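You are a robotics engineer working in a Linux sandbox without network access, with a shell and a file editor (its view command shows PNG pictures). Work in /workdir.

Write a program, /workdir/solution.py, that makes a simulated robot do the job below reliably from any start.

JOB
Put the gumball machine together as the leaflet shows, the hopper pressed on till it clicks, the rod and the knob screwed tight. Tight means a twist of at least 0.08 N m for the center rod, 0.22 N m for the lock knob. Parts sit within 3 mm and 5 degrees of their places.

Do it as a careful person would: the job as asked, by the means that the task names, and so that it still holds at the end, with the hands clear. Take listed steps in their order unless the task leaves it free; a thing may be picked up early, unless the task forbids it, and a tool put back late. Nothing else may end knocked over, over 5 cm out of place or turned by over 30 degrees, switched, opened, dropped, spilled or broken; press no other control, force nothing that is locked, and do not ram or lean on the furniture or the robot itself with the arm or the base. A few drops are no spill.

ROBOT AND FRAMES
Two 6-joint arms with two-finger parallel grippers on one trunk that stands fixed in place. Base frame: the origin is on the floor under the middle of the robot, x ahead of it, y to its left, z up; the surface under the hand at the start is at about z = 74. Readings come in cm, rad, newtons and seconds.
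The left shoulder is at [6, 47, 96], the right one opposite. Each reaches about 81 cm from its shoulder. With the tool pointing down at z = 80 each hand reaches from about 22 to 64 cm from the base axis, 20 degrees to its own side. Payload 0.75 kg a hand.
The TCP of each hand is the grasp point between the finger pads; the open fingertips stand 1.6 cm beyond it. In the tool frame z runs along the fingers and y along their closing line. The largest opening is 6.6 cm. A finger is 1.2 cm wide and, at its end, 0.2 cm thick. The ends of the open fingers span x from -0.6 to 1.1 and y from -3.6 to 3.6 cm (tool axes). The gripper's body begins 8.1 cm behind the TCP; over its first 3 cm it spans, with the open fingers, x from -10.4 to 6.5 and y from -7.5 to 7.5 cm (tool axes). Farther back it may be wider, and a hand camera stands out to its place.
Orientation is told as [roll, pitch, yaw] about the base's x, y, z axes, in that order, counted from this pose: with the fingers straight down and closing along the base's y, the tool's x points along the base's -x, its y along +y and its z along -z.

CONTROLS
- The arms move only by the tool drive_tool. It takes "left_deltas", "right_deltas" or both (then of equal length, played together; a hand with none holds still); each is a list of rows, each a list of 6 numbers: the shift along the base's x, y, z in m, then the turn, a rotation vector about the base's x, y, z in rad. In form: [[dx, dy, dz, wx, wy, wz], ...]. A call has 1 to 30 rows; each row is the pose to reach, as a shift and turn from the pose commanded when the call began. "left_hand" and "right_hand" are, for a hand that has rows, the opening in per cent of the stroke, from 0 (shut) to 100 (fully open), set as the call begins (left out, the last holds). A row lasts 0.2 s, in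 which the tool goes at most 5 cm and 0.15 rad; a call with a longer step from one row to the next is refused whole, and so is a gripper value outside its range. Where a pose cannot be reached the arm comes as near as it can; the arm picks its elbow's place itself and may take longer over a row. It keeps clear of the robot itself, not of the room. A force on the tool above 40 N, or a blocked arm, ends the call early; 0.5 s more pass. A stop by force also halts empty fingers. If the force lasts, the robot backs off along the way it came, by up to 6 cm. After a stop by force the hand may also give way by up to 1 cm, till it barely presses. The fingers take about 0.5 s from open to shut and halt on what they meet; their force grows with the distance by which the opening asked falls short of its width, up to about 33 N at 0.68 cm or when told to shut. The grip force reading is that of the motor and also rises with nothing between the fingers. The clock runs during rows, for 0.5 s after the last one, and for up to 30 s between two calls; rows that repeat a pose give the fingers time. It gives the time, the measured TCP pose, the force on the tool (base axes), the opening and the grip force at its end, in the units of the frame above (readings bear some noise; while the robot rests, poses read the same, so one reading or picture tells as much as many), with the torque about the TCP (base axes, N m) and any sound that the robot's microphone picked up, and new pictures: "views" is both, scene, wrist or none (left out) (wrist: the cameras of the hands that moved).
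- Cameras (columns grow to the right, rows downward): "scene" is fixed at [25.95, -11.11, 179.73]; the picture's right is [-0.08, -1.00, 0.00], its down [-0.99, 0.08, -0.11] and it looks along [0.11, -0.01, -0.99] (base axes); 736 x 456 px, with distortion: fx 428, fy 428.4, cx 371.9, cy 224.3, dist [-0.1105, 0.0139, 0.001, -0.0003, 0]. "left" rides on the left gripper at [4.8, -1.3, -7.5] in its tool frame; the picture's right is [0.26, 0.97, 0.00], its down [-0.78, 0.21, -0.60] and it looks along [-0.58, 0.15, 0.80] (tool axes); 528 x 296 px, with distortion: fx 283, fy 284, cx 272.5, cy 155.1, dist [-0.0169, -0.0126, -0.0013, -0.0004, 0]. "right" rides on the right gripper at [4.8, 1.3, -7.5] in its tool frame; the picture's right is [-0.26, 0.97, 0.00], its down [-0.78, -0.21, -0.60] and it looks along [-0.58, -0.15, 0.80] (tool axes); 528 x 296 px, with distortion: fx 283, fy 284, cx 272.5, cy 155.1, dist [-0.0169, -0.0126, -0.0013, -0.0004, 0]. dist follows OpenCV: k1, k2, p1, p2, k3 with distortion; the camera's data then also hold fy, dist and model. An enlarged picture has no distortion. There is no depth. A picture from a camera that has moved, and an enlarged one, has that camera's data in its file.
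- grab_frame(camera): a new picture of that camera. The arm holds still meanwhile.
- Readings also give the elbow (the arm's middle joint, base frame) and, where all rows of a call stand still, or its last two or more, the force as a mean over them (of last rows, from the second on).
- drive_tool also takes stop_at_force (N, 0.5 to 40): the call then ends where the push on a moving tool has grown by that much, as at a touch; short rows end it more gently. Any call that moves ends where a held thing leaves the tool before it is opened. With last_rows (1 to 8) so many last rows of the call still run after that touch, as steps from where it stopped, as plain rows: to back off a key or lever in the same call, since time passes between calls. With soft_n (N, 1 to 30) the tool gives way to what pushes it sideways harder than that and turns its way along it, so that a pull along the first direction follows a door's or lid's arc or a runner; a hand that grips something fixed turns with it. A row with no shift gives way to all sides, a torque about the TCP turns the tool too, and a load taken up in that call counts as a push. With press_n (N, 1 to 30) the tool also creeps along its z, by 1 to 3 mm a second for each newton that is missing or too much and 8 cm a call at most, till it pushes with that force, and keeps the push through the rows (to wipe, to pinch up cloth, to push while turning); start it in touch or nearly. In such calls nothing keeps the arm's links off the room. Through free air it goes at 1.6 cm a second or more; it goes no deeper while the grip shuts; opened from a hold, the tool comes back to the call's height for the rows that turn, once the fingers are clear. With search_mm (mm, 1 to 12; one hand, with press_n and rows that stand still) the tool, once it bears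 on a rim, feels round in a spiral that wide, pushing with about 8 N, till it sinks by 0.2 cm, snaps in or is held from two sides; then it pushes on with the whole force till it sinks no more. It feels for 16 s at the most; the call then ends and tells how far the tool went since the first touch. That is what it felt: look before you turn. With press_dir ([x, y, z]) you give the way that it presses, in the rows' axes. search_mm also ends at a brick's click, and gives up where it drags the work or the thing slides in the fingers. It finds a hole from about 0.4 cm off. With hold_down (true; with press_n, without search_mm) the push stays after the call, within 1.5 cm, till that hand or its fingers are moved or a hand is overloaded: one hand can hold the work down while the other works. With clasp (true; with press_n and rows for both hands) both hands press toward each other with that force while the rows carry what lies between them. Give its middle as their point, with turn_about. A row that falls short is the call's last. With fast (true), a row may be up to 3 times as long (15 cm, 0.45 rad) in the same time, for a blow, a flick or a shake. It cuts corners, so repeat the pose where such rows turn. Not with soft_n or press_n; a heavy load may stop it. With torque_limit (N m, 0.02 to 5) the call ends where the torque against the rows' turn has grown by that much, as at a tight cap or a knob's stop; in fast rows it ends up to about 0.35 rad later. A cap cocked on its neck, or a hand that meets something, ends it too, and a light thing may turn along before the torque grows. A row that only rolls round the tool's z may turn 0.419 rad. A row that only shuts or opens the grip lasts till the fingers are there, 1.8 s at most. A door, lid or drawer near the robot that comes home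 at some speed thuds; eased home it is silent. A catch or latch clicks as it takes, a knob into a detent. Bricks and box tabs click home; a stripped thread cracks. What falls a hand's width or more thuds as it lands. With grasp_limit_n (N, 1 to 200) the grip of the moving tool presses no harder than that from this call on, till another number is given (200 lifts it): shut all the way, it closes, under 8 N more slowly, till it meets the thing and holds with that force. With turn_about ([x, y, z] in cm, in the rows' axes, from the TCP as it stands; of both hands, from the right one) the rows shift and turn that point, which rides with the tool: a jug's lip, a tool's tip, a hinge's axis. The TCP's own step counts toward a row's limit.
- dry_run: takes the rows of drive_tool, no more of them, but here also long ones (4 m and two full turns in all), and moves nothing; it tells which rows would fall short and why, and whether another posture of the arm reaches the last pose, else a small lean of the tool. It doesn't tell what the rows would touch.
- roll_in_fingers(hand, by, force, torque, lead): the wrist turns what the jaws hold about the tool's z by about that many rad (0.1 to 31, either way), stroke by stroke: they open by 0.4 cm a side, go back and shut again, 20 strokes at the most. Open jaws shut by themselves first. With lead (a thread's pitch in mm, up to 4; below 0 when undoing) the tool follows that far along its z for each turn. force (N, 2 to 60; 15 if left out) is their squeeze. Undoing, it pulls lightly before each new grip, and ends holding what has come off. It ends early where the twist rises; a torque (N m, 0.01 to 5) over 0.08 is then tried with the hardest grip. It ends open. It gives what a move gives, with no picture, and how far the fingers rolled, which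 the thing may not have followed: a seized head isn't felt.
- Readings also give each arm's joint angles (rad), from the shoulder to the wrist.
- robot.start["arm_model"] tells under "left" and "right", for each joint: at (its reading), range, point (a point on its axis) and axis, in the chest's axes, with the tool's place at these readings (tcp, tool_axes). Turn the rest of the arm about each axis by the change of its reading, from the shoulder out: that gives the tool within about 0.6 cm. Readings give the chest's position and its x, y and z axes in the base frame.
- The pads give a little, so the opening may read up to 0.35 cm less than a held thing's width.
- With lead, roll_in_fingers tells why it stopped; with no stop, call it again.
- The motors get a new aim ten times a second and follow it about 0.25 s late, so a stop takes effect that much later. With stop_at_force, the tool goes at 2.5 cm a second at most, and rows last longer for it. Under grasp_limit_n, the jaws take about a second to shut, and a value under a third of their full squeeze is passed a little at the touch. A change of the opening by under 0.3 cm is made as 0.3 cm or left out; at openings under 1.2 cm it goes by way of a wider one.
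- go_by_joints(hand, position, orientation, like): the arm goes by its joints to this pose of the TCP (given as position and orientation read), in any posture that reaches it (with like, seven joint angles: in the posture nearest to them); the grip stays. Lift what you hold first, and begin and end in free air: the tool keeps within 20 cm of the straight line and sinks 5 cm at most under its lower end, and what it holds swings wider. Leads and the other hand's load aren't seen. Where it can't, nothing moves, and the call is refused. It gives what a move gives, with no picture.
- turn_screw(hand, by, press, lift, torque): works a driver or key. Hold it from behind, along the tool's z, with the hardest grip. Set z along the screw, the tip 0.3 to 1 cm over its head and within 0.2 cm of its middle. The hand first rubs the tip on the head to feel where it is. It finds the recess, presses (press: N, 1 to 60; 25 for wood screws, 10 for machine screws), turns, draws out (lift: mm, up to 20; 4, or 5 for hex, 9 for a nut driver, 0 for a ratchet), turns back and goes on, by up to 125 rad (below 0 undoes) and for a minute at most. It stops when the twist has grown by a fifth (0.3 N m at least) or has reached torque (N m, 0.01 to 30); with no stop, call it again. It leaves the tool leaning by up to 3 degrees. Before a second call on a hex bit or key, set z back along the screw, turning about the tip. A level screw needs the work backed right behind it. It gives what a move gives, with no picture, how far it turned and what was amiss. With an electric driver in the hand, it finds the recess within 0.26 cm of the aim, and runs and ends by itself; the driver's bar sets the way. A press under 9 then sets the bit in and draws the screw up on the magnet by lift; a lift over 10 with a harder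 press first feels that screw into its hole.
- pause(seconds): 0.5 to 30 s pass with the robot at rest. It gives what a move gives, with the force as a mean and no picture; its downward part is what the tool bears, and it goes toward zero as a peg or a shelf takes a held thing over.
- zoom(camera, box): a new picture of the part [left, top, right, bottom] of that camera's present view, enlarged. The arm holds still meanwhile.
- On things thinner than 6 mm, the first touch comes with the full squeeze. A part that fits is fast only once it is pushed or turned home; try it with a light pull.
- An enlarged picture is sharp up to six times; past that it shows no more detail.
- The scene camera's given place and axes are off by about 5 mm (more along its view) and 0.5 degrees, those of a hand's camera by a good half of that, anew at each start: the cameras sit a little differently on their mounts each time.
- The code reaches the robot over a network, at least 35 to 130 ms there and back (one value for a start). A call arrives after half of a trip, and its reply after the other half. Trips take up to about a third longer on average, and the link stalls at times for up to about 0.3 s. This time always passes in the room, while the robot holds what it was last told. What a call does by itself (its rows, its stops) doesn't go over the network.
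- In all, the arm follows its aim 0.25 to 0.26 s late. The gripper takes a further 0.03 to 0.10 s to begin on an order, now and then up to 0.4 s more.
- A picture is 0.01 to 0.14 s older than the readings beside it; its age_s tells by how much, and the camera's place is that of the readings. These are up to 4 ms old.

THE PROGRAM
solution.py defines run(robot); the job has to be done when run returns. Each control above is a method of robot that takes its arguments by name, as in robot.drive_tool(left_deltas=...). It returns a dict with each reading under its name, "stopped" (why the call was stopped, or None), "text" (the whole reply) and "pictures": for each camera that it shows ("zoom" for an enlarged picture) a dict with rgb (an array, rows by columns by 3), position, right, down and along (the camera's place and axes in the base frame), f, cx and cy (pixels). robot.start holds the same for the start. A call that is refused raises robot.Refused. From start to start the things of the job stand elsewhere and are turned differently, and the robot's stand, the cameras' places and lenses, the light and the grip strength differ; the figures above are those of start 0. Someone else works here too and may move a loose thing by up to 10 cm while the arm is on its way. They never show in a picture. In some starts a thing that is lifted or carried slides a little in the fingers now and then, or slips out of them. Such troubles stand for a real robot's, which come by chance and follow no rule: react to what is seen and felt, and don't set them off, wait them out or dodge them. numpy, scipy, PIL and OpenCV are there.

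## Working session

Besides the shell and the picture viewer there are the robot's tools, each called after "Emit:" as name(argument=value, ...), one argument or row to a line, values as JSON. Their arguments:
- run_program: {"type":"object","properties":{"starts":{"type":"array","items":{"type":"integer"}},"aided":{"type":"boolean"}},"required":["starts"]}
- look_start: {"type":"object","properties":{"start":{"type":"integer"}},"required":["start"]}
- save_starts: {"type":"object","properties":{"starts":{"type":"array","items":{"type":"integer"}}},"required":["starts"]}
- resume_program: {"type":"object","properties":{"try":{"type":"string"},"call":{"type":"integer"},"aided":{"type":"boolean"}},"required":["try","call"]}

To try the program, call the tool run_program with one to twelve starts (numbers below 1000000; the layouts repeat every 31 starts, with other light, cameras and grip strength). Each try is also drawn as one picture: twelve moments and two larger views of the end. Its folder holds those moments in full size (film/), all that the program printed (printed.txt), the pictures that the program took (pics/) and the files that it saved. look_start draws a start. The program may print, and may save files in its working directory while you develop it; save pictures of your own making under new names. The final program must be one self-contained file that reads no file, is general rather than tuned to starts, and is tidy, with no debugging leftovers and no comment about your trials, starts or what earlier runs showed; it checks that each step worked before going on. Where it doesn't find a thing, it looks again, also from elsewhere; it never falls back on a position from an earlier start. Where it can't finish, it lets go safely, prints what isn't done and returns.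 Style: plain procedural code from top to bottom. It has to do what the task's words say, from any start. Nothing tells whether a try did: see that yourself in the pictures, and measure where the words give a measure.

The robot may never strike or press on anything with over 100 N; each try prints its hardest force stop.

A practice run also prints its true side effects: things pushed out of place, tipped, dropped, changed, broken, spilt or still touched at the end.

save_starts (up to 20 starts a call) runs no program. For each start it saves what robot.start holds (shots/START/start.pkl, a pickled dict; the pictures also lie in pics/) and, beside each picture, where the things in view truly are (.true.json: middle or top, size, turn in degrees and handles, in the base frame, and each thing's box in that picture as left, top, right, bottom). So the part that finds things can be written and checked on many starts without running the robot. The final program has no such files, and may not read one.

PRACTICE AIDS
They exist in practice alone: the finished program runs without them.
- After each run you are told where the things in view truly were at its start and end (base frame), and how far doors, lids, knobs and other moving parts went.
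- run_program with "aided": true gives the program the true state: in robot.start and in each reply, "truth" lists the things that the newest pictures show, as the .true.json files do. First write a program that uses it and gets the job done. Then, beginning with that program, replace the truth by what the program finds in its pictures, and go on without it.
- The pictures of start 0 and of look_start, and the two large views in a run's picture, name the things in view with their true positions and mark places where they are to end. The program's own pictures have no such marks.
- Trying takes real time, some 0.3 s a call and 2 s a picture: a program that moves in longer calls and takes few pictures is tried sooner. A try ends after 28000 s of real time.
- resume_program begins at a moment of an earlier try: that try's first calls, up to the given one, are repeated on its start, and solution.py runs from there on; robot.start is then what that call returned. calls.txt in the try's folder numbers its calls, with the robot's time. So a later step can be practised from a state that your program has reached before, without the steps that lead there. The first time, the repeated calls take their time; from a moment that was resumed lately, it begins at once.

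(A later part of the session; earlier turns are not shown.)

```bash
cd /workdir; for r in 057 058 059; do echo $r; grep "tried\|relay\|fetch\|width\|trying\|stuck\|#.*drive\|lowered\|inspected" runs/${r}_start30/dbg.txt | cut -c1-250 | head -30; done
```

```text
057
   tried mechanism [30.5 -2.5 74. ] [0.29 0.25 0.2  0.23 0.19 0.22 0.32 0.22 0.2  0.27 0.19 0.19 0.33 0.2  0.15 0.23 0.16 0.27 0.37 0.31 0.16 0.22 0.13 0.24 0.49 0.18 0.16 0.36 0.17 0.23 0.62 0.4  0.16 0.31 0.16 0.18]
   relay mechanism 46.0 right [42.25 -4.5 ] 90
   width mechanism 5.54
   relay mechanism 10.1 right [ 34.75 -18.25] 43
   width mechanism 5.54
   #70 drive_tool: right hand out of reach, approached as far as the arm can: row 6 (row 6: joint 5 at its end (1 is at the shoulder); short by 2.6 cm and 0.035 rad)
   #72 drive_tool: right hand out of reach, approached as far as the arm can: row 2 (row 2: joint 5 at its end (1 is at the shoulder); short by 2.3 cm and 0.052 rad)
   fetch mechanism 1.1 0
   width mechanism 2.31
   #92 drive_tool: stopped in row 6 (right hand): the held thing left the tool; the commanded pose is now the measured one
mechanism: the mechanism slipped out of the fingers; trying again
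   tried mechanism [ 35.75 -14.75  74.  ] [0.23 0.23 0.23 0.19 0.22 0.37 0.37 0.23 0.22 0.18 0.2  0.28 0.16 0.14 0.16 0.15 0.18 0.57 0.57 0.2  0.18 0.13 0.13 0.2  0.2  0.12 0.13 0.16 0.17 0.19 0.22 0.12 0.14 0.15 0.17 0.21]
   relay mechanism 2.2 right [44.75 -8.25] 9
   width mechanism 5.54
   fetch mechanism 0.5 0
   width mechanism 2.31
   lowered mechanism [ 1.  -0.4 -1.4  0.3 -0.9 -0.4] TRUE [-0.3 -5.2] foot 4.4 yaw 0 tilt 0 w 2.31
   inspected mechanism [ 0.6 -0.7 -1.2 -0.5 -0.1 -0.3] TRUE [-0.3 -5.2] foot 4.4 yaw 0 tilt 0 w 3.4
058
   #1 drive_tool: right hand out of reach, approached as far as the arm can: row 8 (row 8: joint 2 at its end (1 is at the shoulder); short by 0.7 cm and 0.052 rad)
   #3 drive_tool: right hand out of reach, approached as far as the arm can: row 2 (row 2: joint 2 at its end (1 is at the shoulder); short by 1.5 cm and 0.105 rad)
   #5 drive_tool: right hand out of reach, approached as far as the arm can: row 1 (row 1: joint 2 at its end (1 is at the shoulder); short by 0.5 cm and 0.035 rad)
   #7 drive_tool: right hand out of reach, approached as far as the arm can: row 1 (row 1: joint 2 at its end (1 is at the shoulder); short by 0.7 cm and 0.035 rad)
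   #9 drive_tool: right hand out of reach, approached as far as the arm can: row 1 (row 1: joint 2 at its end (1 is at the shoulder); short by 0.4 cm and 0.017 rad)
   #11 drive_tool: right hand out of reach, approached as far as the arm can: row 1 (row 1: joint 2, 5 at its end (1 is at the shoulder); short by 2.0 cm and 0.087 rad)
   #13 drive_tool: right hand out of reach, approached as far as the arm can: row 1 (row 1: joint 2, 5 at its end (1 is at the shoulder); short by 0.8 cm and 0.035 rad)
   #15 drive_tool: right hand out of reach, approached as far as the arm can: row 1 (row 1: joint 2, 5 at its end (1 is at the shoulder); short by 0.5 cm and 0.017 rad)
   #17 drive_tool: right hand out of reach, approached as far as the arm can: row 1 (row 1: joint 2, 5 at its end (1 is at the shoulder); short by 2.5 cm and 0.087 rad)
   #19 drive_tool: right hand out of reach, approached as far as the arm can: row 1 (row 1: joint 2, 5 at its end (1 is at the shoulder); short by 1.0 cm and 0.035 rad)
   #21 drive_tool: right hand out of reach, approached as far as the arm can: row 1 (row 1: joint 2, 5 at its end (1 is at the shoulder); short by 0.8 cm and 0.035 rad)
   #23 drive_tool: right hand out of reach, approached as far as the arm can: row 1 (row 1: joint 2, 5 at its end (1 is at the shoulder); short by 0.9 cm and 0.035 rad)
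   #25 drive_tool: right hand out of reach, approached as far as the arm can: row 1 (row 1: joint 2, 5 at its end (1 is at the shoulder); short by 1.0 cm and 0.035 rad)
   #27 drive_tool: right hand out of reach, approached as far as the arm can: row 1 (row 1: joint 2, 5 at its end (1 is at the shoulder); short by 0.8 cm and 0.035 rad)
   #29 drive_tool: right hand out of reach, approached as far as the arm can: row 1 (row 1: joint 5 at its end (1 is at the shoulder); short by 1.0 cm and 0.0 rad)
   #31 drive_tool: right hand out of reach, approached as far as the arm can: row 1 (row 1: joint 5 at its end (1 is at the shoulder); short by 1.2 cm and 0.0 rad)
   #33 drive_tool: right hand out of reach, approached as far as the arm can: row 1 (row 1: joint 5 at its end (1 is at the shoulder); short by 3.3 cm and 0.0 rad)
   #35 drive_tool: right hand out of reach, approached as far as the arm can: row 1 (row 1: joint 5 at its end (1 is at the shoulder); short by 2.5 cm and 0.0 rad)
   #37 drive_tool: right hand out of reach, approached as far as the arm can: row 1 (row 1: joint 5 at its end (1 is at the shoulder); short by 2.3 cm and 0.0 rad)
   #39 drive_tool: right hand out of reach, approached as far as the arm can: row 1 (row 1: joint 5 at its end (1 is at the shoulder); short by 2.2 cm and 0.0 rad)
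   #41 drive_tool: right hand out of reach, approached as far as the arm can: row 1 (row 1: joint 5 at its end (1 is at the shoulder); short by 2.2 cm and 0.0 rad)
   #43 drive_tool: right hand out of reach, approached as far as the arm can: row 1 (row 1: joint 5 at its end (1 is at the shoulder); short by 2.5 cm and 0.0 rad)
   #45 drive_tool: right hand out of reach, approached as far as the arm can: row 1 (row 1: joint 5 at its end (1 is at the shoulder); short by 2.0 cm and 0.017 rad)
   #47 drive_tool: right hand out of reach, approached as far as the arm can: row 1 (row 1: joint 5 at its end (1 is at the shoulder); short by 2.0 cm and 0.017 rad)
   #49 drive_tool: right hand out of reach, approached as far as the arm can: row 1 (row 1: joint 5 at its end (1 is at the shoulder); short by 1.9 cm and 0.017 rad)
   #51 drive_tool: right hand out of reach, approached as far as the arm can: row 1 (row 1: joint 5 at its end (1 is at the shoulder); short by 1.9 cm and 0.017 rad)
   #53 drive_tool: right hand out of reach, approached as far as the arm can: row 1 (row 1: joint 5 at its end (1 is at the shoulder); short by 1.7 cm and 0.017 rad)
   #55 drive_tool: right hand out of reach, approached as far as the arm can: row 1 (row 1: joint 5 at its end (1 is at the shoulder); short by 2.1 cm and 0.0 rad)
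059
   #1 drive_tool: the right wrist leant on something, up to 34 N | heard: snap | stopped in row 11 (right hand): the arm was blocked (hand on something outside); the commanded pose is now the measured one
   #3 drive_tool: the right wrist leant on something, up to 9 N
   #4 drive_tool: heard: thud, thud
   tried knob [ 46.5 -51.5  74. ] [0.25 0.17 0.17 0.18 0.19 0.11 0.18 0.18 0.08 0.11 0.14 0.15 0.12]
   tried knob [ 46.25 -61.25  74.  ] [0.21 0.17 0.09 0.11 0.11 0.1  0.09 0.19 0.06 0.1  0.12 0.14 0.05]
   tried knob [ 46.5 -51.5  74. ] [0.23 0.16 0.12 0.12 0.18 0.14 0.18 0.17 0.09 0.11 0.15 0.14 0.1 ]
   tried knob [ 46.25 -61.25  74.  ] [0.21 0.17 0.09 0.11 0.1  0.09 0.06 0.17 0.08 0.11 0.14 0.12 0.07]
knob: not found: knob; trying again
   tried knob [ 46.5 -51.5  74. ] [0.24 0.18 0.16 0.18 0.19 0.13 0.18 0.17 0.06 0.11 0.16 0.14 0.1 ]
   tried knob [ 46.25 -61.25  74.  ] [0.21 0.17 0.11 0.11 0.1  0.1  0.07 0.17 0.07 0.12 0.13 0.14 0.05]
   tried knob [ 46.5 -51.5  74. ] [0.24 0.17 0.11 0.19 0.19 0.17 0.18 0.19 0.11 0.13 0.15 0.16 0.1 ]
   tried knob [ 46.25 -61.25  74.  ] [0.21 0.16 0.09 0.1  0.11 0.06 0.07 0.17 0.08 0.11 0.12 0.15 0.05]
knob: not found: knob; trying again
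   tried knob [ 46.5 -51.5  74. ] [0.24 0.15 0.15 0.12 0.21 0.13 0.18 0.19 0.08 0.14 0.15 0.15 0.09]
   tried knob [ 46.25 -61.25  74.  ] [0.21 0.18 0.11 0.12 0.12 0.1  0.07 0.16 0.06 0.11 0.11 0.14 0.07]
   tried knob [ 46.5 -51.5  74. ] [0.24 0.16 0.16 0.11 0.18 0.15 0.19 0.2  0.07 0.12 0.15 0.15 0.09]
   tried knob [ 46.25 -61.25  74.  ] [0.21 0.16 0.1  0.11 0.11 0.1  0.07 0.19 0.06 0.1  0.11 0.14 0.06]
knob: not found: knob; trying again
   tried knob [ 46.5 -51.5  74. ] [0.25 0.17 0.12 0.11 0.2  0.16 0.18 0.2  0.07 0.13 0.15 0.15 0.06]
   tried knob [ 46.25 -61.25  74.  ] [0.21 0.18 0.1  0.12 0.11 0.09 0.08 0.16 0.07 0.13 0.11 0.14 0.06]
   tried knob [ 46.5 -51.5  74. ] [0.24 0.16 0.09 0.18 0.18 0.17 0.17 0.18 0.06 0.14 0.16 0.17 0.11]
   tried knob [ 46.25 -61.25  74.  ] [0.2  0.17 0.11 0.13 0.11 0.14 0.08 0.15 0.07 0.1  0.11 0.13 0.04]
knob: not found: knob; trying again
   tried knob [ 46.5 -51.5  74. ] [0.25 0.17 0.16 0.12 0.17 0.16 0.19 0.19 0.15 0.12 0.16 0.15 0.11]
   tried knob [ 46.25 -61.25  74.  ] [0.22 0.15 0.11 0.12 0.11 0.1  0.08 0.17 0.07 0.1  0.11 0.13 0.06]
   tried knob [ 46.5 -51.5  74. ] [0.24 0.18 0.08 0.19 0.19 0.14 0.18 0.19 0.07 0.12 0.14 0.15 0.12]
   tried knob [ 46.25 -61.25  74.  ] [0.2  0.16 0.09 0.12 0.11 0.09 0.06 0.16 0.08 0.11 0.11 0.14 0.05]
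knob: not found: knob; trying again
   tried knob [ 46.5 -51.5  74. ] [0.24 0.16 0.1  0.1  0.19 0.15 0.19 0.18 0.05 0.1  0.15 0.16 0.11]
   tried knob [ 46.25 -61.25  74.  ] [0.22 0.17 0.07 0.11 0.12 0.09 0.09 0.17 0.06 0.1  0.13 0.13 0.06]
```

```bash
cd /workdir; ls; ls dev src; wc -l src/*; cat dev/mk.sh
```

```text
dev
pics
runs
shots
solution.py
src
start0
dev:
P.json
an3.py
an3b.py
an3c.py
an4.py
an4b.py
an5.py
cal.py
cl.py
colstat.py
cp_a.pkl
cp_c.pkl
cp_e.pkl
cp_f.pkl
cp_g.pkl
cp_jlid.pkl
cp_jring.pkl
devrun.py
ds.py
e1.py
e2.py
e3.py
e4.py
e5.py
e6.py
fd.py
fingfit.py
fingfit2.py
fingfit3.py
kin.py
lg.sh
lib0.py
load.py
mk.sh
mont.py
ms.py
pics.py
plansim.py
planview.py
plot.py
ps.sh
py
q1.py
q2.py
q3.py
q4.py
refit.py
refit2.py
sh.py
shapefit.py
shapes.py
stiff.py
sub.py
t1.py
t2.py
t3.py
tipsim.py
truth.py
vis.py
x1.py
x10.py
x11.py
x12.py
x13.py
x14.py
x15.py
x16.py
x17.py
x18.py
x19.py
x2.py
x3.py
x4.py
x5.py
x6.py
x7.py
x8.py
x9.py
xfull.py
xlib.py
xlib2.py
xlib3.py
xlib4.py

src:
a_geometry.py
b_parts.py
c_pictures.py
d_filter.py
d_finding.py
e_moving.py
f_handling.py
f_planning.py
g_fitting.py
h_screwing.py
i_main.py
   176 src/a_geometry.py
    89 src/b_parts.py
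   224 src/c_pictures.py
   202 src/d_filter.py
   198 src/d_finding.py
   269 src/e_moving.py
   184 src/f_handling.py
   253 src/f_planning.py
   239 src/g_fitting.py
    84 src/h_screwing.py
    63 src/i_main.py
  1981 total
#!/bin/bash
cd /workdir; cat src/*.py dev/devrun.py "$@" > solution.py; python3 -m py_compile solution.py && rm -rf __pycache__
```

```bash
cd /workdir; cat src/a_geometry.py src/b_parts.py src/c_pictures.py
```

```text
"""Puts the gumball machine together.

Every part has a small 3-D model. The edges of these models are matched in the pictures, and one Kalman filter
keeps the places of the parts, the hands and the cameras. Lengths are in cm, angles in rad.
"""
import re
from contextlib import suppress

import cv2
import numpy as np
from scipy.spatial import ConvexHull
from scipy.spatial.transform import Rotation

HANDS = ("left", "right")
TABLE_Z = 74.0
UP = np.array([0.0, 0.0, 1.0])
PLAIN, RED, BLACK, STEEL, GOLD, WHITE, BLUE, GLASS, FINGER = range(9)


# ---------------------------------------------------------------- poses (4 x 4 matrices)

def turn(vector):
    return cv2.Rodrigues(np.array(vector, float))[0]


def turn_vector(rot):
    return Rotation.from_matrix(rot).as_rotvec()


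def pose(place=(0, 0, 0), rot=None, yaw=0.0):
    out = np.eye(4)
    out[:3, :3] = turn([0, 0, yaw]) if rot is None else rot
    out[:3, 3] = place
    return out


def inverse(t):
    return pose(-t[:3, :3].T @ t[:3, 3], t[:3, :3].T)


def apply(t, points):
    return np.asarray(points, float) @ t[:3, :3].T + t[:3, 3]


def twist(step, pivot=np.zeros(3)):
    """The motion that turns by step[3:] about the pivot and then shifts by step[:3]."""
    rot = turn(step[3:])
    return pose(pivot - rot @ pivot + step[:3], rot)


def difference(a, b):
    """The shift and the turn that lead from pose b to pose a."""
    return np.r_[a[:3, 3] - b[:3, 3], turn_vector(a[:3, :3] @ b[:3, :3].T)]


def yaw_of(t):
    return float(np.arctan2(t[1, 0] - t[0, 1], t[0, 0] + t[1, 1]))


def tilt_of(t):
    return float(np.arccos(np.clip(t[2, 2], -1, 1)))


def wrap(angle, period=2 * np.pi):
    return (angle + period / 2) % period - period / 2


def length(vector):
    return float(np.linalg.norm(vector))


def corners(half, low, high):
    return np.mgrid[-half:half:2j, -half:half:2j, low:high:2j].reshape(3, -1).T


def ramp(value, zero, one):
    return np.clip((value - zero) / (one - zero), 0, 1)


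# ---------------------------------------------------------------- the arms

SHOULDER = {"left": np.array([6.0, 47.0, 96.0]), "right": np.array([6.0, -47.0, 96.0])}
LINKS = np.array([[0, 0, 0], [6, 0, 30], [0, 0, 30], [0, 0, 0], [0, 0, 0], [0, 0, 20.0]])
AXES = np.array([[0, 0, 1], [0, 1, 0], [0, 1, 0], [0, 0, 1], [0, 1, 0], [0, 0, 1.0]])
DOWN = np.diag([-1.0, 1, -1])


def forward(hand, joints):
    """The tool's pose at these joint angles, and how it shifts and turns with each of them."""
    rot, place, axes, places = np.eye(3), SHOULDER[hand], [], []
    for angle, axis, link in zip(joints, AXES, LINKS):
        axes.append(rot @ axis)
        places.append(place)
        rot = rot @ turn(axis * angle)
        place = place + rot @ link
    return pose(place, rot), np.vstack([np.cross(axes, place - np.array(places)).T, np.array(axes).T])


def wrist_of(hand, tool):
    return tool[:3, 3] - LINKS[5, 2] * tool[:3, 2] - SHOULDER[hand]


def joints_for(hand, tool):
    wrist = wrist_of(hand, tool)
    upper, fore, span = length(LINKS[1]), length(LINKS[2]), length(wrist)
    crook = np.arctan2(LINKS[1, 0], LINKS[1, 2])
    bend = np.arccos(np.clip((span ** 2 - upper ** 2 - fore ** 2) / (2 * upper * fore), -1, 1))
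    heading = np.arctan2(wrist[1], wrist[0])
    pitch = np.arctan2(length(wrist[:2]), wrist[2]) - np.arctan2(fore * np.sin(bend), upper + fore * np.cos(bend))
    m = (turn([0, 0, heading]) @ turn([0, pitch + bend, 0])).T @ tool[:3, :3]
    return np.array([heading, pitch - crook, bend + crook, np.arctan2(m[1, 2], m[0, 2]),
                     np.arccos(np.clip(m[2, 2], -1, 1)), np.arctan2(m[2, 1], -m[2, 0])])


def read_pose(reply, hand):
    return pose(reply[hand + "_position"], Rotation.from_euler("xyz", reply[hand + "_orientation"]).as_matrix() @ DOWN)


# ---------------------------------------------------------------- meshes

def loft(loops, colour, closed=False):
    """A solid through counter-clockwise loops of equal length, listed bottom, outside, top."""
    loops = np.array(loops, float)
    count, n = loops.shape[:2]
    faces = [[k * n + i, k * n + (i + 1) % n, (k + 1) % count * n + (i + 1) % n, (k + 1) % count * n + i]
             for k in range(count - (not closed)) for i in range(n)]
    if not closed:
        faces += [list(range(n - 1, -1, -1)), list(range((count - 1) * n, count * n))]
    return {"points": loops.reshape(-1, 3), "faces": faces, "colours": [colour] * len(faces)}


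def lathe(profile, colour, closed=False, sides=40):
    angles = np.arange(sides) * 2 * np.pi / sides
    return loft([[(r * np.cos(a), r * np.sin(a), z) for a in angles] for r, z in profile], colour, closed)


def prism(outline, low, high, colour):
    return loft([[(x, y, z) for x, y in outline] for z in (low, high)], colour)


def rectangle(x0, x1, y0, y1, z):
    return [(x0, y0, z), (x1, y0, z), (x1, y1, z), (x0, y1, z)]


def block(x0, x1, y0, y1, low, high, colour):
    return loft([rectangle(x0, x1, y0, y1, z) for z in (low, high)], colour)


def oblong(x, y, z, cut):
    """A level rectangle of these half sizes with its corners cut."""
    return [(a, b, z) for a, b in [(x, cut - y), (x, y - cut), (x - cut, y), (cut - x, y),
                                   (-x, y - cut), (-x, cut - y), (cut - x, -y), (x - cut, -y)]]


def moved(piece, t):
    return dict(piece, points=apply(t, piece["points"]))


def mesh(*pieces):
    """Joins pieces and lists their face normals and their edges with the two faces at each."""
    points, faces, colours = np.zeros((0, 3)), [], []
    for piece in pieces:
        faces += [np.array(face) + len(points) for face in piece["faces"]]
        points = np.vstack([points, piece["points"]])
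        colours += piece["colours"]
    normals = np.array([np.cross(points[f], points[np.roll(f, -1)]).sum(0) for f in faces])
    normals /= np.linalg.norm(normals, axis=1, keepdims=True) + 1e-12
    owner = {(a, b): k for k, f in enumerate(faces) for a, b in zip(f, np.roll(f, -1))}
    edges = np.array([(a, b, k, owner[b, a]) for (a, b), k in owner.items() if a < b])
    middle = (points.min(0) + points.max(0)) / 2
    return {"points": points, "faces": faces, "normals": normals, "edges": edges, "colours": np.array(colours),
            "first": np.array([f[0] for f in faces]), "middle": middle,
            "radius": np.linalg.norm(points - middle, axis=1).max(),
            "sharp": (normals[edges[:, 2]] * normals[edges[:, 3]]).sum(1) < 0.8}


# ---------------------------------------------------------------- the parts (origin in the middle of the foot)

def base_mesh():
    out, inner, slot, floor, rail = 5.2, 4.62, 2.29, 4.19, 4.73
    walls = [(slot, -out), (out, -out), (out, out), (-out, out), (-out, -out), (-slot, -out), (-slot, -inner),
             (-inner, -inner), (-inner, inner), (inner, inner), (inner, -inner), (slot, -inner)]
    return mesh(loft([oblong(6.4, 6.4, 0.05, 0.15), oblong(6.4, 6.4, 0.92, 0.15), oblong(6.21, 6.21, 1.11, 0.1)], RED),
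                block(-out, out, -out, out, 1.11, floor, RED), prism(walls, floor, 9.0, RED),
                block(-slot, slot, -out, -inner, floor, 4.48, RED),
                block(2.75, 2.98, -1.41, 3.0, floor, rail, RED), block(-2.98, -2.75, -1.41, 3.0, floor, rail, RED),
                block(-2.05, 2.05, -2.05, -1.82, floor, rail, RED), block(-2.05, 2.05, 3.29, 3.51, floor, rail, RED),
                block(-1.5, 1.5, -5.75, -out, 1.4, 3.85, STEEL))


def cup_mesh():
    return mesh(loft([oblong(2.5, 2.39, 0, 0.18), oblong(2.5, 2.39, 3.76, 0.18), oblong(2.28, 2.17, 3.76, 0.05),
                      oblong(2.28, 2.17, 0.2, 0.05)], BLACK))


def mechanism_mesh():
    half = [(2.8, -0.74), (2.8, -0.39), (2.17, -0.39), (2.17, 0.39), (2.75, 0.39), (2.75, 1.53)]
    return mesh(prism(half + [(-x, y) for x, y in half[::-1]], 0, 4.5, STEEL),
                block(-1.67, 1.67, -2.04, -1.28, 1.47, 2.06, GOLD), block(-1.28, 1.28, -0.7, -0.48, 4.4, 4.51, BLACK))


def hopper_mesh():
    return mesh(block(-5.2, 5.2, -5.2, 5.2, 0.55, 1.08, RED),
                lathe([(3.64, 1.08), (3.9, 1.08), (3.9, 2.68), (3.64, 2.95)], RED, True),
                lathe([(0.48, 1.08), (0.48, 3.35)], RED, sides=16), lathe([(0.3, 3.35), (0.3, 4.9)], STEEL, sides=16))


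def wheel_mesh():
    return mesh(lathe([(3.04, 0), (3.4, 0), (3.4, 0.87), (3.04, 0.87)], WHITE, True),
                lathe([(0.55, 0), (1.05, 0), (1.05, 2.48), (0.55, 2.48)], WHITE, True, 24),
                *[moved(block(1.0, 3.06, -0.2, 0.2, 0, 0.87, WHITE), pose(yaw=k * np.pi / 3)) for k in range(6)])


def plate_mesh():
    angles = np.linspace(0, 0.97, 6)
    blade = [(3.4 * np.cos(a), 3.4 * np.sin(a)) for a in angles] + [(1.5 * np.cos(a), 1.5 * np.sin(a)) for a in angles[::-1]]
    return mesh(lathe([(1.22, 0), (1.7, 0), (1.7, 1.58), (1.22, 1.58)], BLUE, True, 32),
                *[moved(prism(blade, 0, 0.34, BLUE), pose(yaw=k * 2 * np.pi / 3)) for k in range(3)])


def rod_mesh():
    return mesh(lathe([(0.8, 0), (0.8, 7.0)], STEEL, sides=6), lathe([(0.285, 7.0), (0.285, 11.0)], STEEL, sides=16))


def stand_mesh():
    return mesh(loft([oblong(2.6, 2.6, 0, 0.08), oblong(2.6, 2.6, 2.5, 0.08), oblong(1.04, 1.04, 2.5, 0.01),
                      oblong(1.04, 1.04, 0.4, 0.01)], BLACK))


def globe_mesh():
    ball = [(5.95 * np.cos(a), 4.8 + 5.29 * np.sin(a)) for a in np.linspace(-0.74, 0.83, 12)]
    foot, neck = [(4.03, 1.1), (4.03, 0), (4.33, 0), (4.33, 1.1)], [(3.94, 8.75), (3.94, 9.6), (3.6, 9.6), (3.6, 8.75)]
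    return mesh(lathe(foot + ball + neck, GLASS, sides=48))


def ring_mesh():
    return mesh(lathe([(4.0, 0), (4.4, 0), (4.4, 1.2), (3.35, 1.2), (3.35, 0.78), (4.0, 0.78)], BLACK, True, 48))


def lid_mesh():
    return mesh(lathe([(0.4, 0), (4.85, 0), (4.85, 0.64), (4.38, 1.16), (1.6, 1.85), (1.6, 3.1), (0.4, 3.1)],
                      RED, True, 48))


def knob_mesh():
    return mesh(lathe([(1.38, 0), (1.38, 1.5), (1.19, 1.81), (0.65, 2.1)], GOLD, sides=24))


def finger_mesh(opening, whole):
    """Both fingers in the tool's frame: their wedges alone, or whole."""
    sections = [(-3.3, -2.24, 1.46, 0.5, 2.33), (1.5, -0.5, 0.5, 0.0, 0.16)]
    if whole:
        sections = [(-6.2, -3.3, 2.7, 0.8, 2.9), (-5.2, -3.0, 2.8, 0.7, 2.9), (-4.0, -2.55, 2.2, 0.58, 2.6)] + sections
    spans = lambda side, near, far: sorted((side * (opening / 2 + near), side * (opening / 2 + far)))
    return mesh(*[loft([rectangle(TIP_X + x0, TIP_X + x1, *spans(side, near, far), z) for z, x0, x1, near, far in sections], FINGER)
                  for side in (1, -1)])


TIP_X = 0.35
HOPPER_PLUG = mesh(block(-4.5, 4.5, -2.5, 2.5, 0, 0.55, RED))
MESHES = {"base": base_mesh(), "cup": cup_mesh(), "mechanism": mechanism_mesh(), "hopper": hopper_mesh(),
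          "wheel": wheel_mesh(), "plate": plate_mesh(), "rod": rod_mesh(), "globe": globe_mesh(), "ring": ring_mesh(),
          "lid": lid_mesh(), "knob": knob_mesh(), "stand": stand_mesh()}


# ---------------------------------------------------------------- pictures

SHADES = np.array([[170, 170, 170], [130, 25, 30], [35, 35, 35], [170, 170, 170], [170, 130, 40], [170, 170, 170],
                   [35, 70, 130], [170, 170, 170], [25, 25, 25]], np.float32)


def camera_pose(picture):
    u, _, vt = np.linalg.svd(np.array([picture["right"], picture["down"], picture["along"]], float).T)
    return pose(picture["position"], u @ vt)


def make_view(picture, camera):
    """A picture without distortion, with its lens and with how much each pixel looks like each material."""
    rgb, f, cx, cy = picture["rgb"], picture["f"], picture["cx"], picture["cy"]
    if picture.get("dist") is not None:
        lens = np.array([[f, 0, cx], [0, picture.get("fy", f), cy], [0, 0, 1.0]])
        plain = np.array([[f, 0, cx], [0, f, cy], [0, 0, 1.0]])
        maps = cv2.initUndistortRectifyMap(lens, np.array(picture["dist"], float), None, plain, rgb.shape[1::-1], cv2.CV_32FC1)
        rgb = cv2.remap(rgb, *maps, cv2.INTER_CUBIC, borderMode=cv2.BORDER_REPLICATE)
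    image = cv2.GaussianBlur(rgb.astype(np.float32), (0, 0), 0.8)
    r, g, b = image.transpose(2, 0, 1)
    gold = ramp((g - b) / (g + b + 20), 0.16, 0.3)
    red = ramp((r - g) / (r + g + 20), 0.08, 0.22) * (1 - gold)
    blue = ramp((b - r) / (b + r + 20), 0.08, 0.25)
    grey, bright = 1 - np.maximum(np.maximum(red, gold), blue), image.max(2)
    black, anything = grey * ramp(bright, 135, 85), np.ones_like(r)
    looks = np.array([anything, red, black, anything, gold, grey * ramp(bright, 35, 70), blue, anything, black])
    return {"rgb": rgb, "image": image, "looks": looks, "camera": camera, "pose": camera_pose(picture), "f": f,
            "centre": np.array([cx, cy], float), "size": np.array(rgb.shape[1::-1])}


def pixels(view, points):
    local = apply(inverse(view["pose"]), points)
    return local[..., :2] / np.maximum(local[..., 2:], 0.3) * view["f"] + view["centre"]


def on_level(view, uv, z):
    """Where the rays through these pixels meet the level z."""
    flat = (np.asarray(uv, float) - view["centre"]) / view["f"]
    ray = np.concatenate([flat, np.ones(flat.shape[:-1] + (1,))], -1) @ view["pose"][:3, :3].T
    return view["pose"][:3, 3] + ray * (z - view["pose"][2, 3]) / ray[..., 2:]


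def render(view, things):
    """Which face shows at each pixel (0: none), and each face's plane, normal, material and thing."""
    width, height = view["size"]
    nearness, index = np.zeros((height, width), np.float32), np.zeros((height, width), np.int32)
    planes, normals, colours, owners = [np.zeros((1, 3))], [np.zeros((1, 3))], [[PLAIN]], [[-1]]
    count, (cx, cy), f = 1, view["centre"], view["f"]
    xs, ys = np.arange(width, dtype=np.float32), np.arange(height, dtype=np.float32)[:, None]
    to_pixels = np.array([[1 / f, 0, -cx / f], [0, 1 / f, -cy / f], [0, 0, 1]])
    for number, (shape, place) in enumerate(things):
        local = inverse(view["pose"]) @ place
        points, normal = apply(local, shape["points"]), shape["normals"] @ local[:3, :3].T
        offset = (normal * points[shape["first"]]).sum(1)
        plane = normal / np.minimum(offset, -1e-6)[:, None] @ to_pixels
        uv = np.clip(points[:, :2] / np.maximum(points[:, 2:], 0.3) * f + view["centre"], -3e4, 3e4)
        fine = np.round(uv * 16).astype(np.int32)
        for k in np.flatnonzero((offset < -1e-3) & (shape["colours"] != GLASS)):
            face = shape["faces"][k]
            x0, y0, w, h = cv2.boundingRect(fine[face] >> 4)
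            x1, y1, x0, y0 = min(x0 + w + 1, width), min(y0 + h + 1, height), max(x0, 0), max(y0, 0)
            if x1 <= x0 or y1 <= y0:
                continue
            mask = np.zeros((y1 - y0, x1 - x0), np.uint8)
            cv2.fillPoly(mask, [fine[face] - np.int32([x0 * 16, y0 * 16])], 1, shift=4)
            a, b, c = plane[k].tolist()
            near = np.minimum(a * xs[x0:x1] + (b * ys[y0:y1] + c), 1 / max(points[face, 2].min(), 0.3))
            mask = mask.view(bool) & (near > nearness[y0:y1, x0:x1])
            nearness[y0:y1, x0:x1][mask] = near[mask]
            index[y0:y1, x0:x1][mask] = count + k
        count += len(plane)
        planes.append(plane)
        normals.append(normal)
        colours.append(shape["colours"])
        owners.append([number] * len(plane))
    return {"index": index, "nearness": nearness, "planes": np.vstack(planes), "normals": np.vstack(normals),
            "colours": np.concatenate(colours), "owners": np.concatenate(owners)}


def edge_normals(view, points, ways):
    way = pixels(view, points + 0.01 * ways) - pixels(view, points)
    return way[:, ::-1] * [1, -1] / (np.linalg.norm(way, axis=1, keepdims=True) + 1e-9)


def edge_samples(view, shape, place, others, margin=5):
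    """Points on the edges of a thing that the camera should see, with their directions and the materials beside them."""
    drawn = render(view, [(shape, place)] + others)
    points = apply(place, shape["points"])
    facing = ((shape["normals"] @ place[:3, :3].T) * (view["pose"][:3, 3] - points[shape["first"]])).sum(1) > 0
    a, b, f1, f2 = shape["edges"].T
    glass = shape["colours"][0] == GLASS
    edges = np.flatnonzero((facing[f1] != facing[f2]) | (shape["sharp"] & (facing[f1] | glass)))
    corners = pixels(view, points)
    sizes = np.minimum(np.linalg.norm(corners[a[edges]] - corners[b[edges]], axis=1), 2000)
    sizes /= np.clip(sizes.sum() / 500, 2, 5)
    ends = np.cumsum(sizes)
    marks = np.arange(0.5, ends[-1])
    which = np.searchsorted(ends, marks)
    share, edges = 1 - (ends[which] - marks) / sizes[which], edges[which]
    ways = points[b[edges]] - points[a[edges]]
    points = points[a[edges]] + ways * share[:, None]
    ways /= np.linalg.norm(ways, axis=1, keepdims=True)
    uv, depth = pixels(view, points), apply(inverse(view["pose"]), points)[:, 2]
    keep = ((uv > 5) & (uv < view["size"] - 6)).all(1) & (depth > 2)
    uv, normals = np.clip(uv, 5, view["size"] - 6), edge_normals(view, points, ways)
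    at = lambda picture, spots: picture[tuple(np.round(spots).astype(int).T[::-1])]
    sides = [at(drawn["index"], uv + side * normals) for side in (-2, 2)]
    gaps = [1 / np.maximum((drawn["planes"][s, :2] * uv).sum(1) + drawn["planes"][s, 2], 1e-4) - depth for s in sides]
    colours = np.column_stack([drawn["colours"][s] for s in sides])
    cover = np.where(drawn["owners"][drawn["index"]] > 0, drawn["nearness"], 0).astype(np.float32)
    keep &= np.minimum(*gaps) > -0.25
    keep &= at(cv2.erode(drawn["nearness"], np.ones((3, 3), np.uint8)), uv) * (depth - 0.25) < 1
    keep &= at(cv2.dilate(cover, np.ones((2 * margin + 1,) * 2, np.uint8)), uv) * (depth - 0.6) < 1
    keep &= (((drawn["normals"][sides[0]] * drawn["normals"][sides[1]]).sum(1) < 0.85) | (np.abs(gaps[0] - gaps[1]) > 0.2)
             | (colours[:, 0] != colours[:, 1]) | glass)
    keep &= ~np.isin(colours, (BLACK, FINGER)).all(1) | (colours == BLACK).all(1)
    return {"points": points[keep], "ways": ways[keep], "colours": colours[keep], "edges": edges[keep], "share": share[keep]}


def edge_merit(view, colours, before, after, step):
    """How well each colour step (0 to 1) suits an edge with these materials at the pixels before and after it."""
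    spot = lambda uv: np.clip(uv + 0.5, 0, view["size"] - 1).astype(int).T[::-1]
    (v0, u0), (v1, u1) = spot(before), spot(after)
    looks = view["looks"][colours[:, 0], v0, u0] * view["looks"][colours[:, 1], v1, u1]
    if step is None:
        step = view["image"][v1, u1] - view["image"][v0, u0]
    else:
        step = step.swapaxes(0, 1)
    size = np.sqrt((step * step).sum(-1))
    wrong = (step * (SHADES[colours[:, 1]] - SHADES[colours[:, 0]])).sum(-1) < 0
    half = np.where(colours[:, 0] == colours[:, 1], 10, np.where(SHADES[colours[:, 0], 1] == SHADES[colours[:, 1], 1], 12, 30))
    return (size / (size + half) * (0.1 + 0.9 * looks) * (1 - 0.8 * wrong)).T


def match_edges(view, edges, width):
    """For each edge point: its normal, how far along that the picture's edge lies, and the merit of the match."""
    uv, normals = pixels(view, edges["points"]), edge_normals(view, edges["points"], edges["ways"])
    reach = int(2.5 * width) + 2
    line = uv[:, None] + np.arange(-reach - 1, reach + 2)[None, :, None] * normals[:, None]
    shade = 0
    for side in (-1.5, 0, 1.5):
        spots = (line + side * (normals[:, ::-1] * [1, -1])[:, None]).astype(np.float32)
        shade = shade + cv2.remap(view["image"], spots[..., 0], spots[..., 1], cv2.INTER_LINEAR, borderMode=cv2.BORDER_REPLICATE) / 3
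    step, line = shade[:, 2:] - shade[:, :-2], line[:, 1:-1]
    size, offsets = np.linalg.norm(step, axis=2), np.arange(-reach, reach + 1)
    merit = edge_merit(view, edges["colours"], line - 2.5 * normals[:, None], line + 2.5 * normals[:, None], step * 1.6)
    merit = merit[:, 1:-1] * (size[:, 1:-1] > size[:, :-2]) * (size[:, 1:-1] >= size[:, 2:])
    merit *= np.exp(-0.5 * (offsets[1:-1] / width) ** 2)
    rows, best = np.arange(len(uv)), merit.argmax(1)
    a, b, c = (size[rows, best + k] for k in range(3))
    return normals, offsets[best + 1] + np.clip((a - c) / (2 * (a - 2 * b + c) - 1e-6), -0.5, 0.5), merit[rows, best]


def pixel_rates(view, points, normals, pivot):
    """How far each point's image moves along its normal for a small shift and turn about the pivot."""
    local = apply(inverse(view["pose"]), points)
    rate = np.column_stack([normals, -(normals * local[:, :2]).sum(1) / local[:, 2]]) * view["f"] / local[:, 2:]
    rate = rate @ view["pose"][:3, :3].T
    return np.hstack([rate, np.cross(points - pivot, rate)])


def shifted(edges, motion):
    return dict(edges, points=apply(motion, edges["points"]), ways=edges["ways"] @ motion[:3, :3].T)


def search_pose(view, edges, pivot, doubt):
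    """A few distinct steps, drawn from the doubt about a thing's pose, that bring its edges near those in the picture."""
    few = slice(None, None, 1 + len(edges["points"]) // 130)
    points, colours = edges["points"][few], edges["colours"][few]
    uv, normals = pixels(view, points), edge_normals(view, points, edges["ways"][few])
    root = np.linalg.cholesky(doubt)
    rates = np.stack([pixel_rates(view, points, np.tile(axis, (len(uv), 1)), pivot) for axis in np.eye(2)], 1) @ root
    _, spread, axes = np.linalg.svd(rates.reshape(-1, 6) / np.sqrt(len(uv)), full_matrices=False)
    rates, root = rates @ axes.T, root @ axes.T
    if spread[0] < 1.5:
        return [np.zeros(6)]
    gap = 2.0
    while np.prod(1 + 3 * spread / gap) > 1500:
        gap *= 1.2
    random = np.random.default_rng(0)
    draws = random.normal(size=(int(np.prod(1 + 3 * spread / gap) * 2) + 100, 6)) * 1.3 * np.minimum(spread / gap, 1)
    for narrowing in range(4):
        spots = uv[:, None] + (rates @ draws.T).transpose(0, 2, 1)
        merit = edge_merit(view, colours, spots - gap * normals[:, None], spots + gap * normals[:, None], None)
        order = np.argsort((draws ** 2).sum(1) / 250 - merit.mean(0))[:300]
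        best = []
        while len(order) and len(best) < (8, 6, 4, 3)[narrowing]:
            best.append(draws[order[0]])
            order = order[np.linalg.norm((draws[order] - best[-1]) * spread, axis=1) > 1.5 * gap]
        draws = np.vstack([best] + [draw + random.normal(size=(60, 6)) * np.minimum(0.45 * gap / spread, 0.7) for draw in best])
        gap = max(2.0, 0.6 * gap)
    return [root @ draw for draw in best]


def refine_pose(view, edges, pivot, doubt, step, widths):
    """Fits edge points to the picture. Gives the step, what the picture tells about it, and the merit of the fit."""
    for width in widths:
        now = shifted(edges, twist(step, pivot))
        normals, offsets, merit = match_edges(view, now, width)
        rates = pixel_rates(view, now["points"], normals, pivot + step[:3])
        blur = 0.02 * view["f"] / length(pivot - view["pose"][:3, 3])
        weights = merit / (0.15 * width ** 2 + blur ** 2) * min(0.3, 40 / len(merit))
        told = rates.T @ (rates * weights[:, None])
        pull = rates.T @ (weights * offsets) + told @ step
        step = np.linalg.solve(told + np.linalg.inv(doubt), pull)
    return {"step": step, "told": told, "pull": pull, "merit": merit.mean(), "count": len(merit),
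            "surprise": step @ np.linalg.solve(doubt, step)}


def fit_pose(view, shape, place, doubt, others):
    """Where a thing lies in a picture, as a step about its middle from the expected place; None if it is out of sight."""
    pivot = apply(place, shape["middle"])
    edges = edge_samples(view, shape, place, others)
    if len(edges["points"]) < 15:
        return None
    fits = [refine_pose(view, edges, pivot, doubt, step, (3, 3, 2, 2, 1.5)) for step in search_pose(view, edges, pivot, doubt)]
    step = max(fits, key=lambda fit: fit["merit"] - fit["surprise"] / 250)["step"]
    edges = edge_samples(view, shape, twist(step, pivot) @ place, others)
    if len(edges["points"]) < 15:
        return None
    return refine_pose(view, shifted(edges, inverse(twist(step, pivot))), pivot, doubt, step, (2, 2, 1.5, 1.5, 1.5))
```

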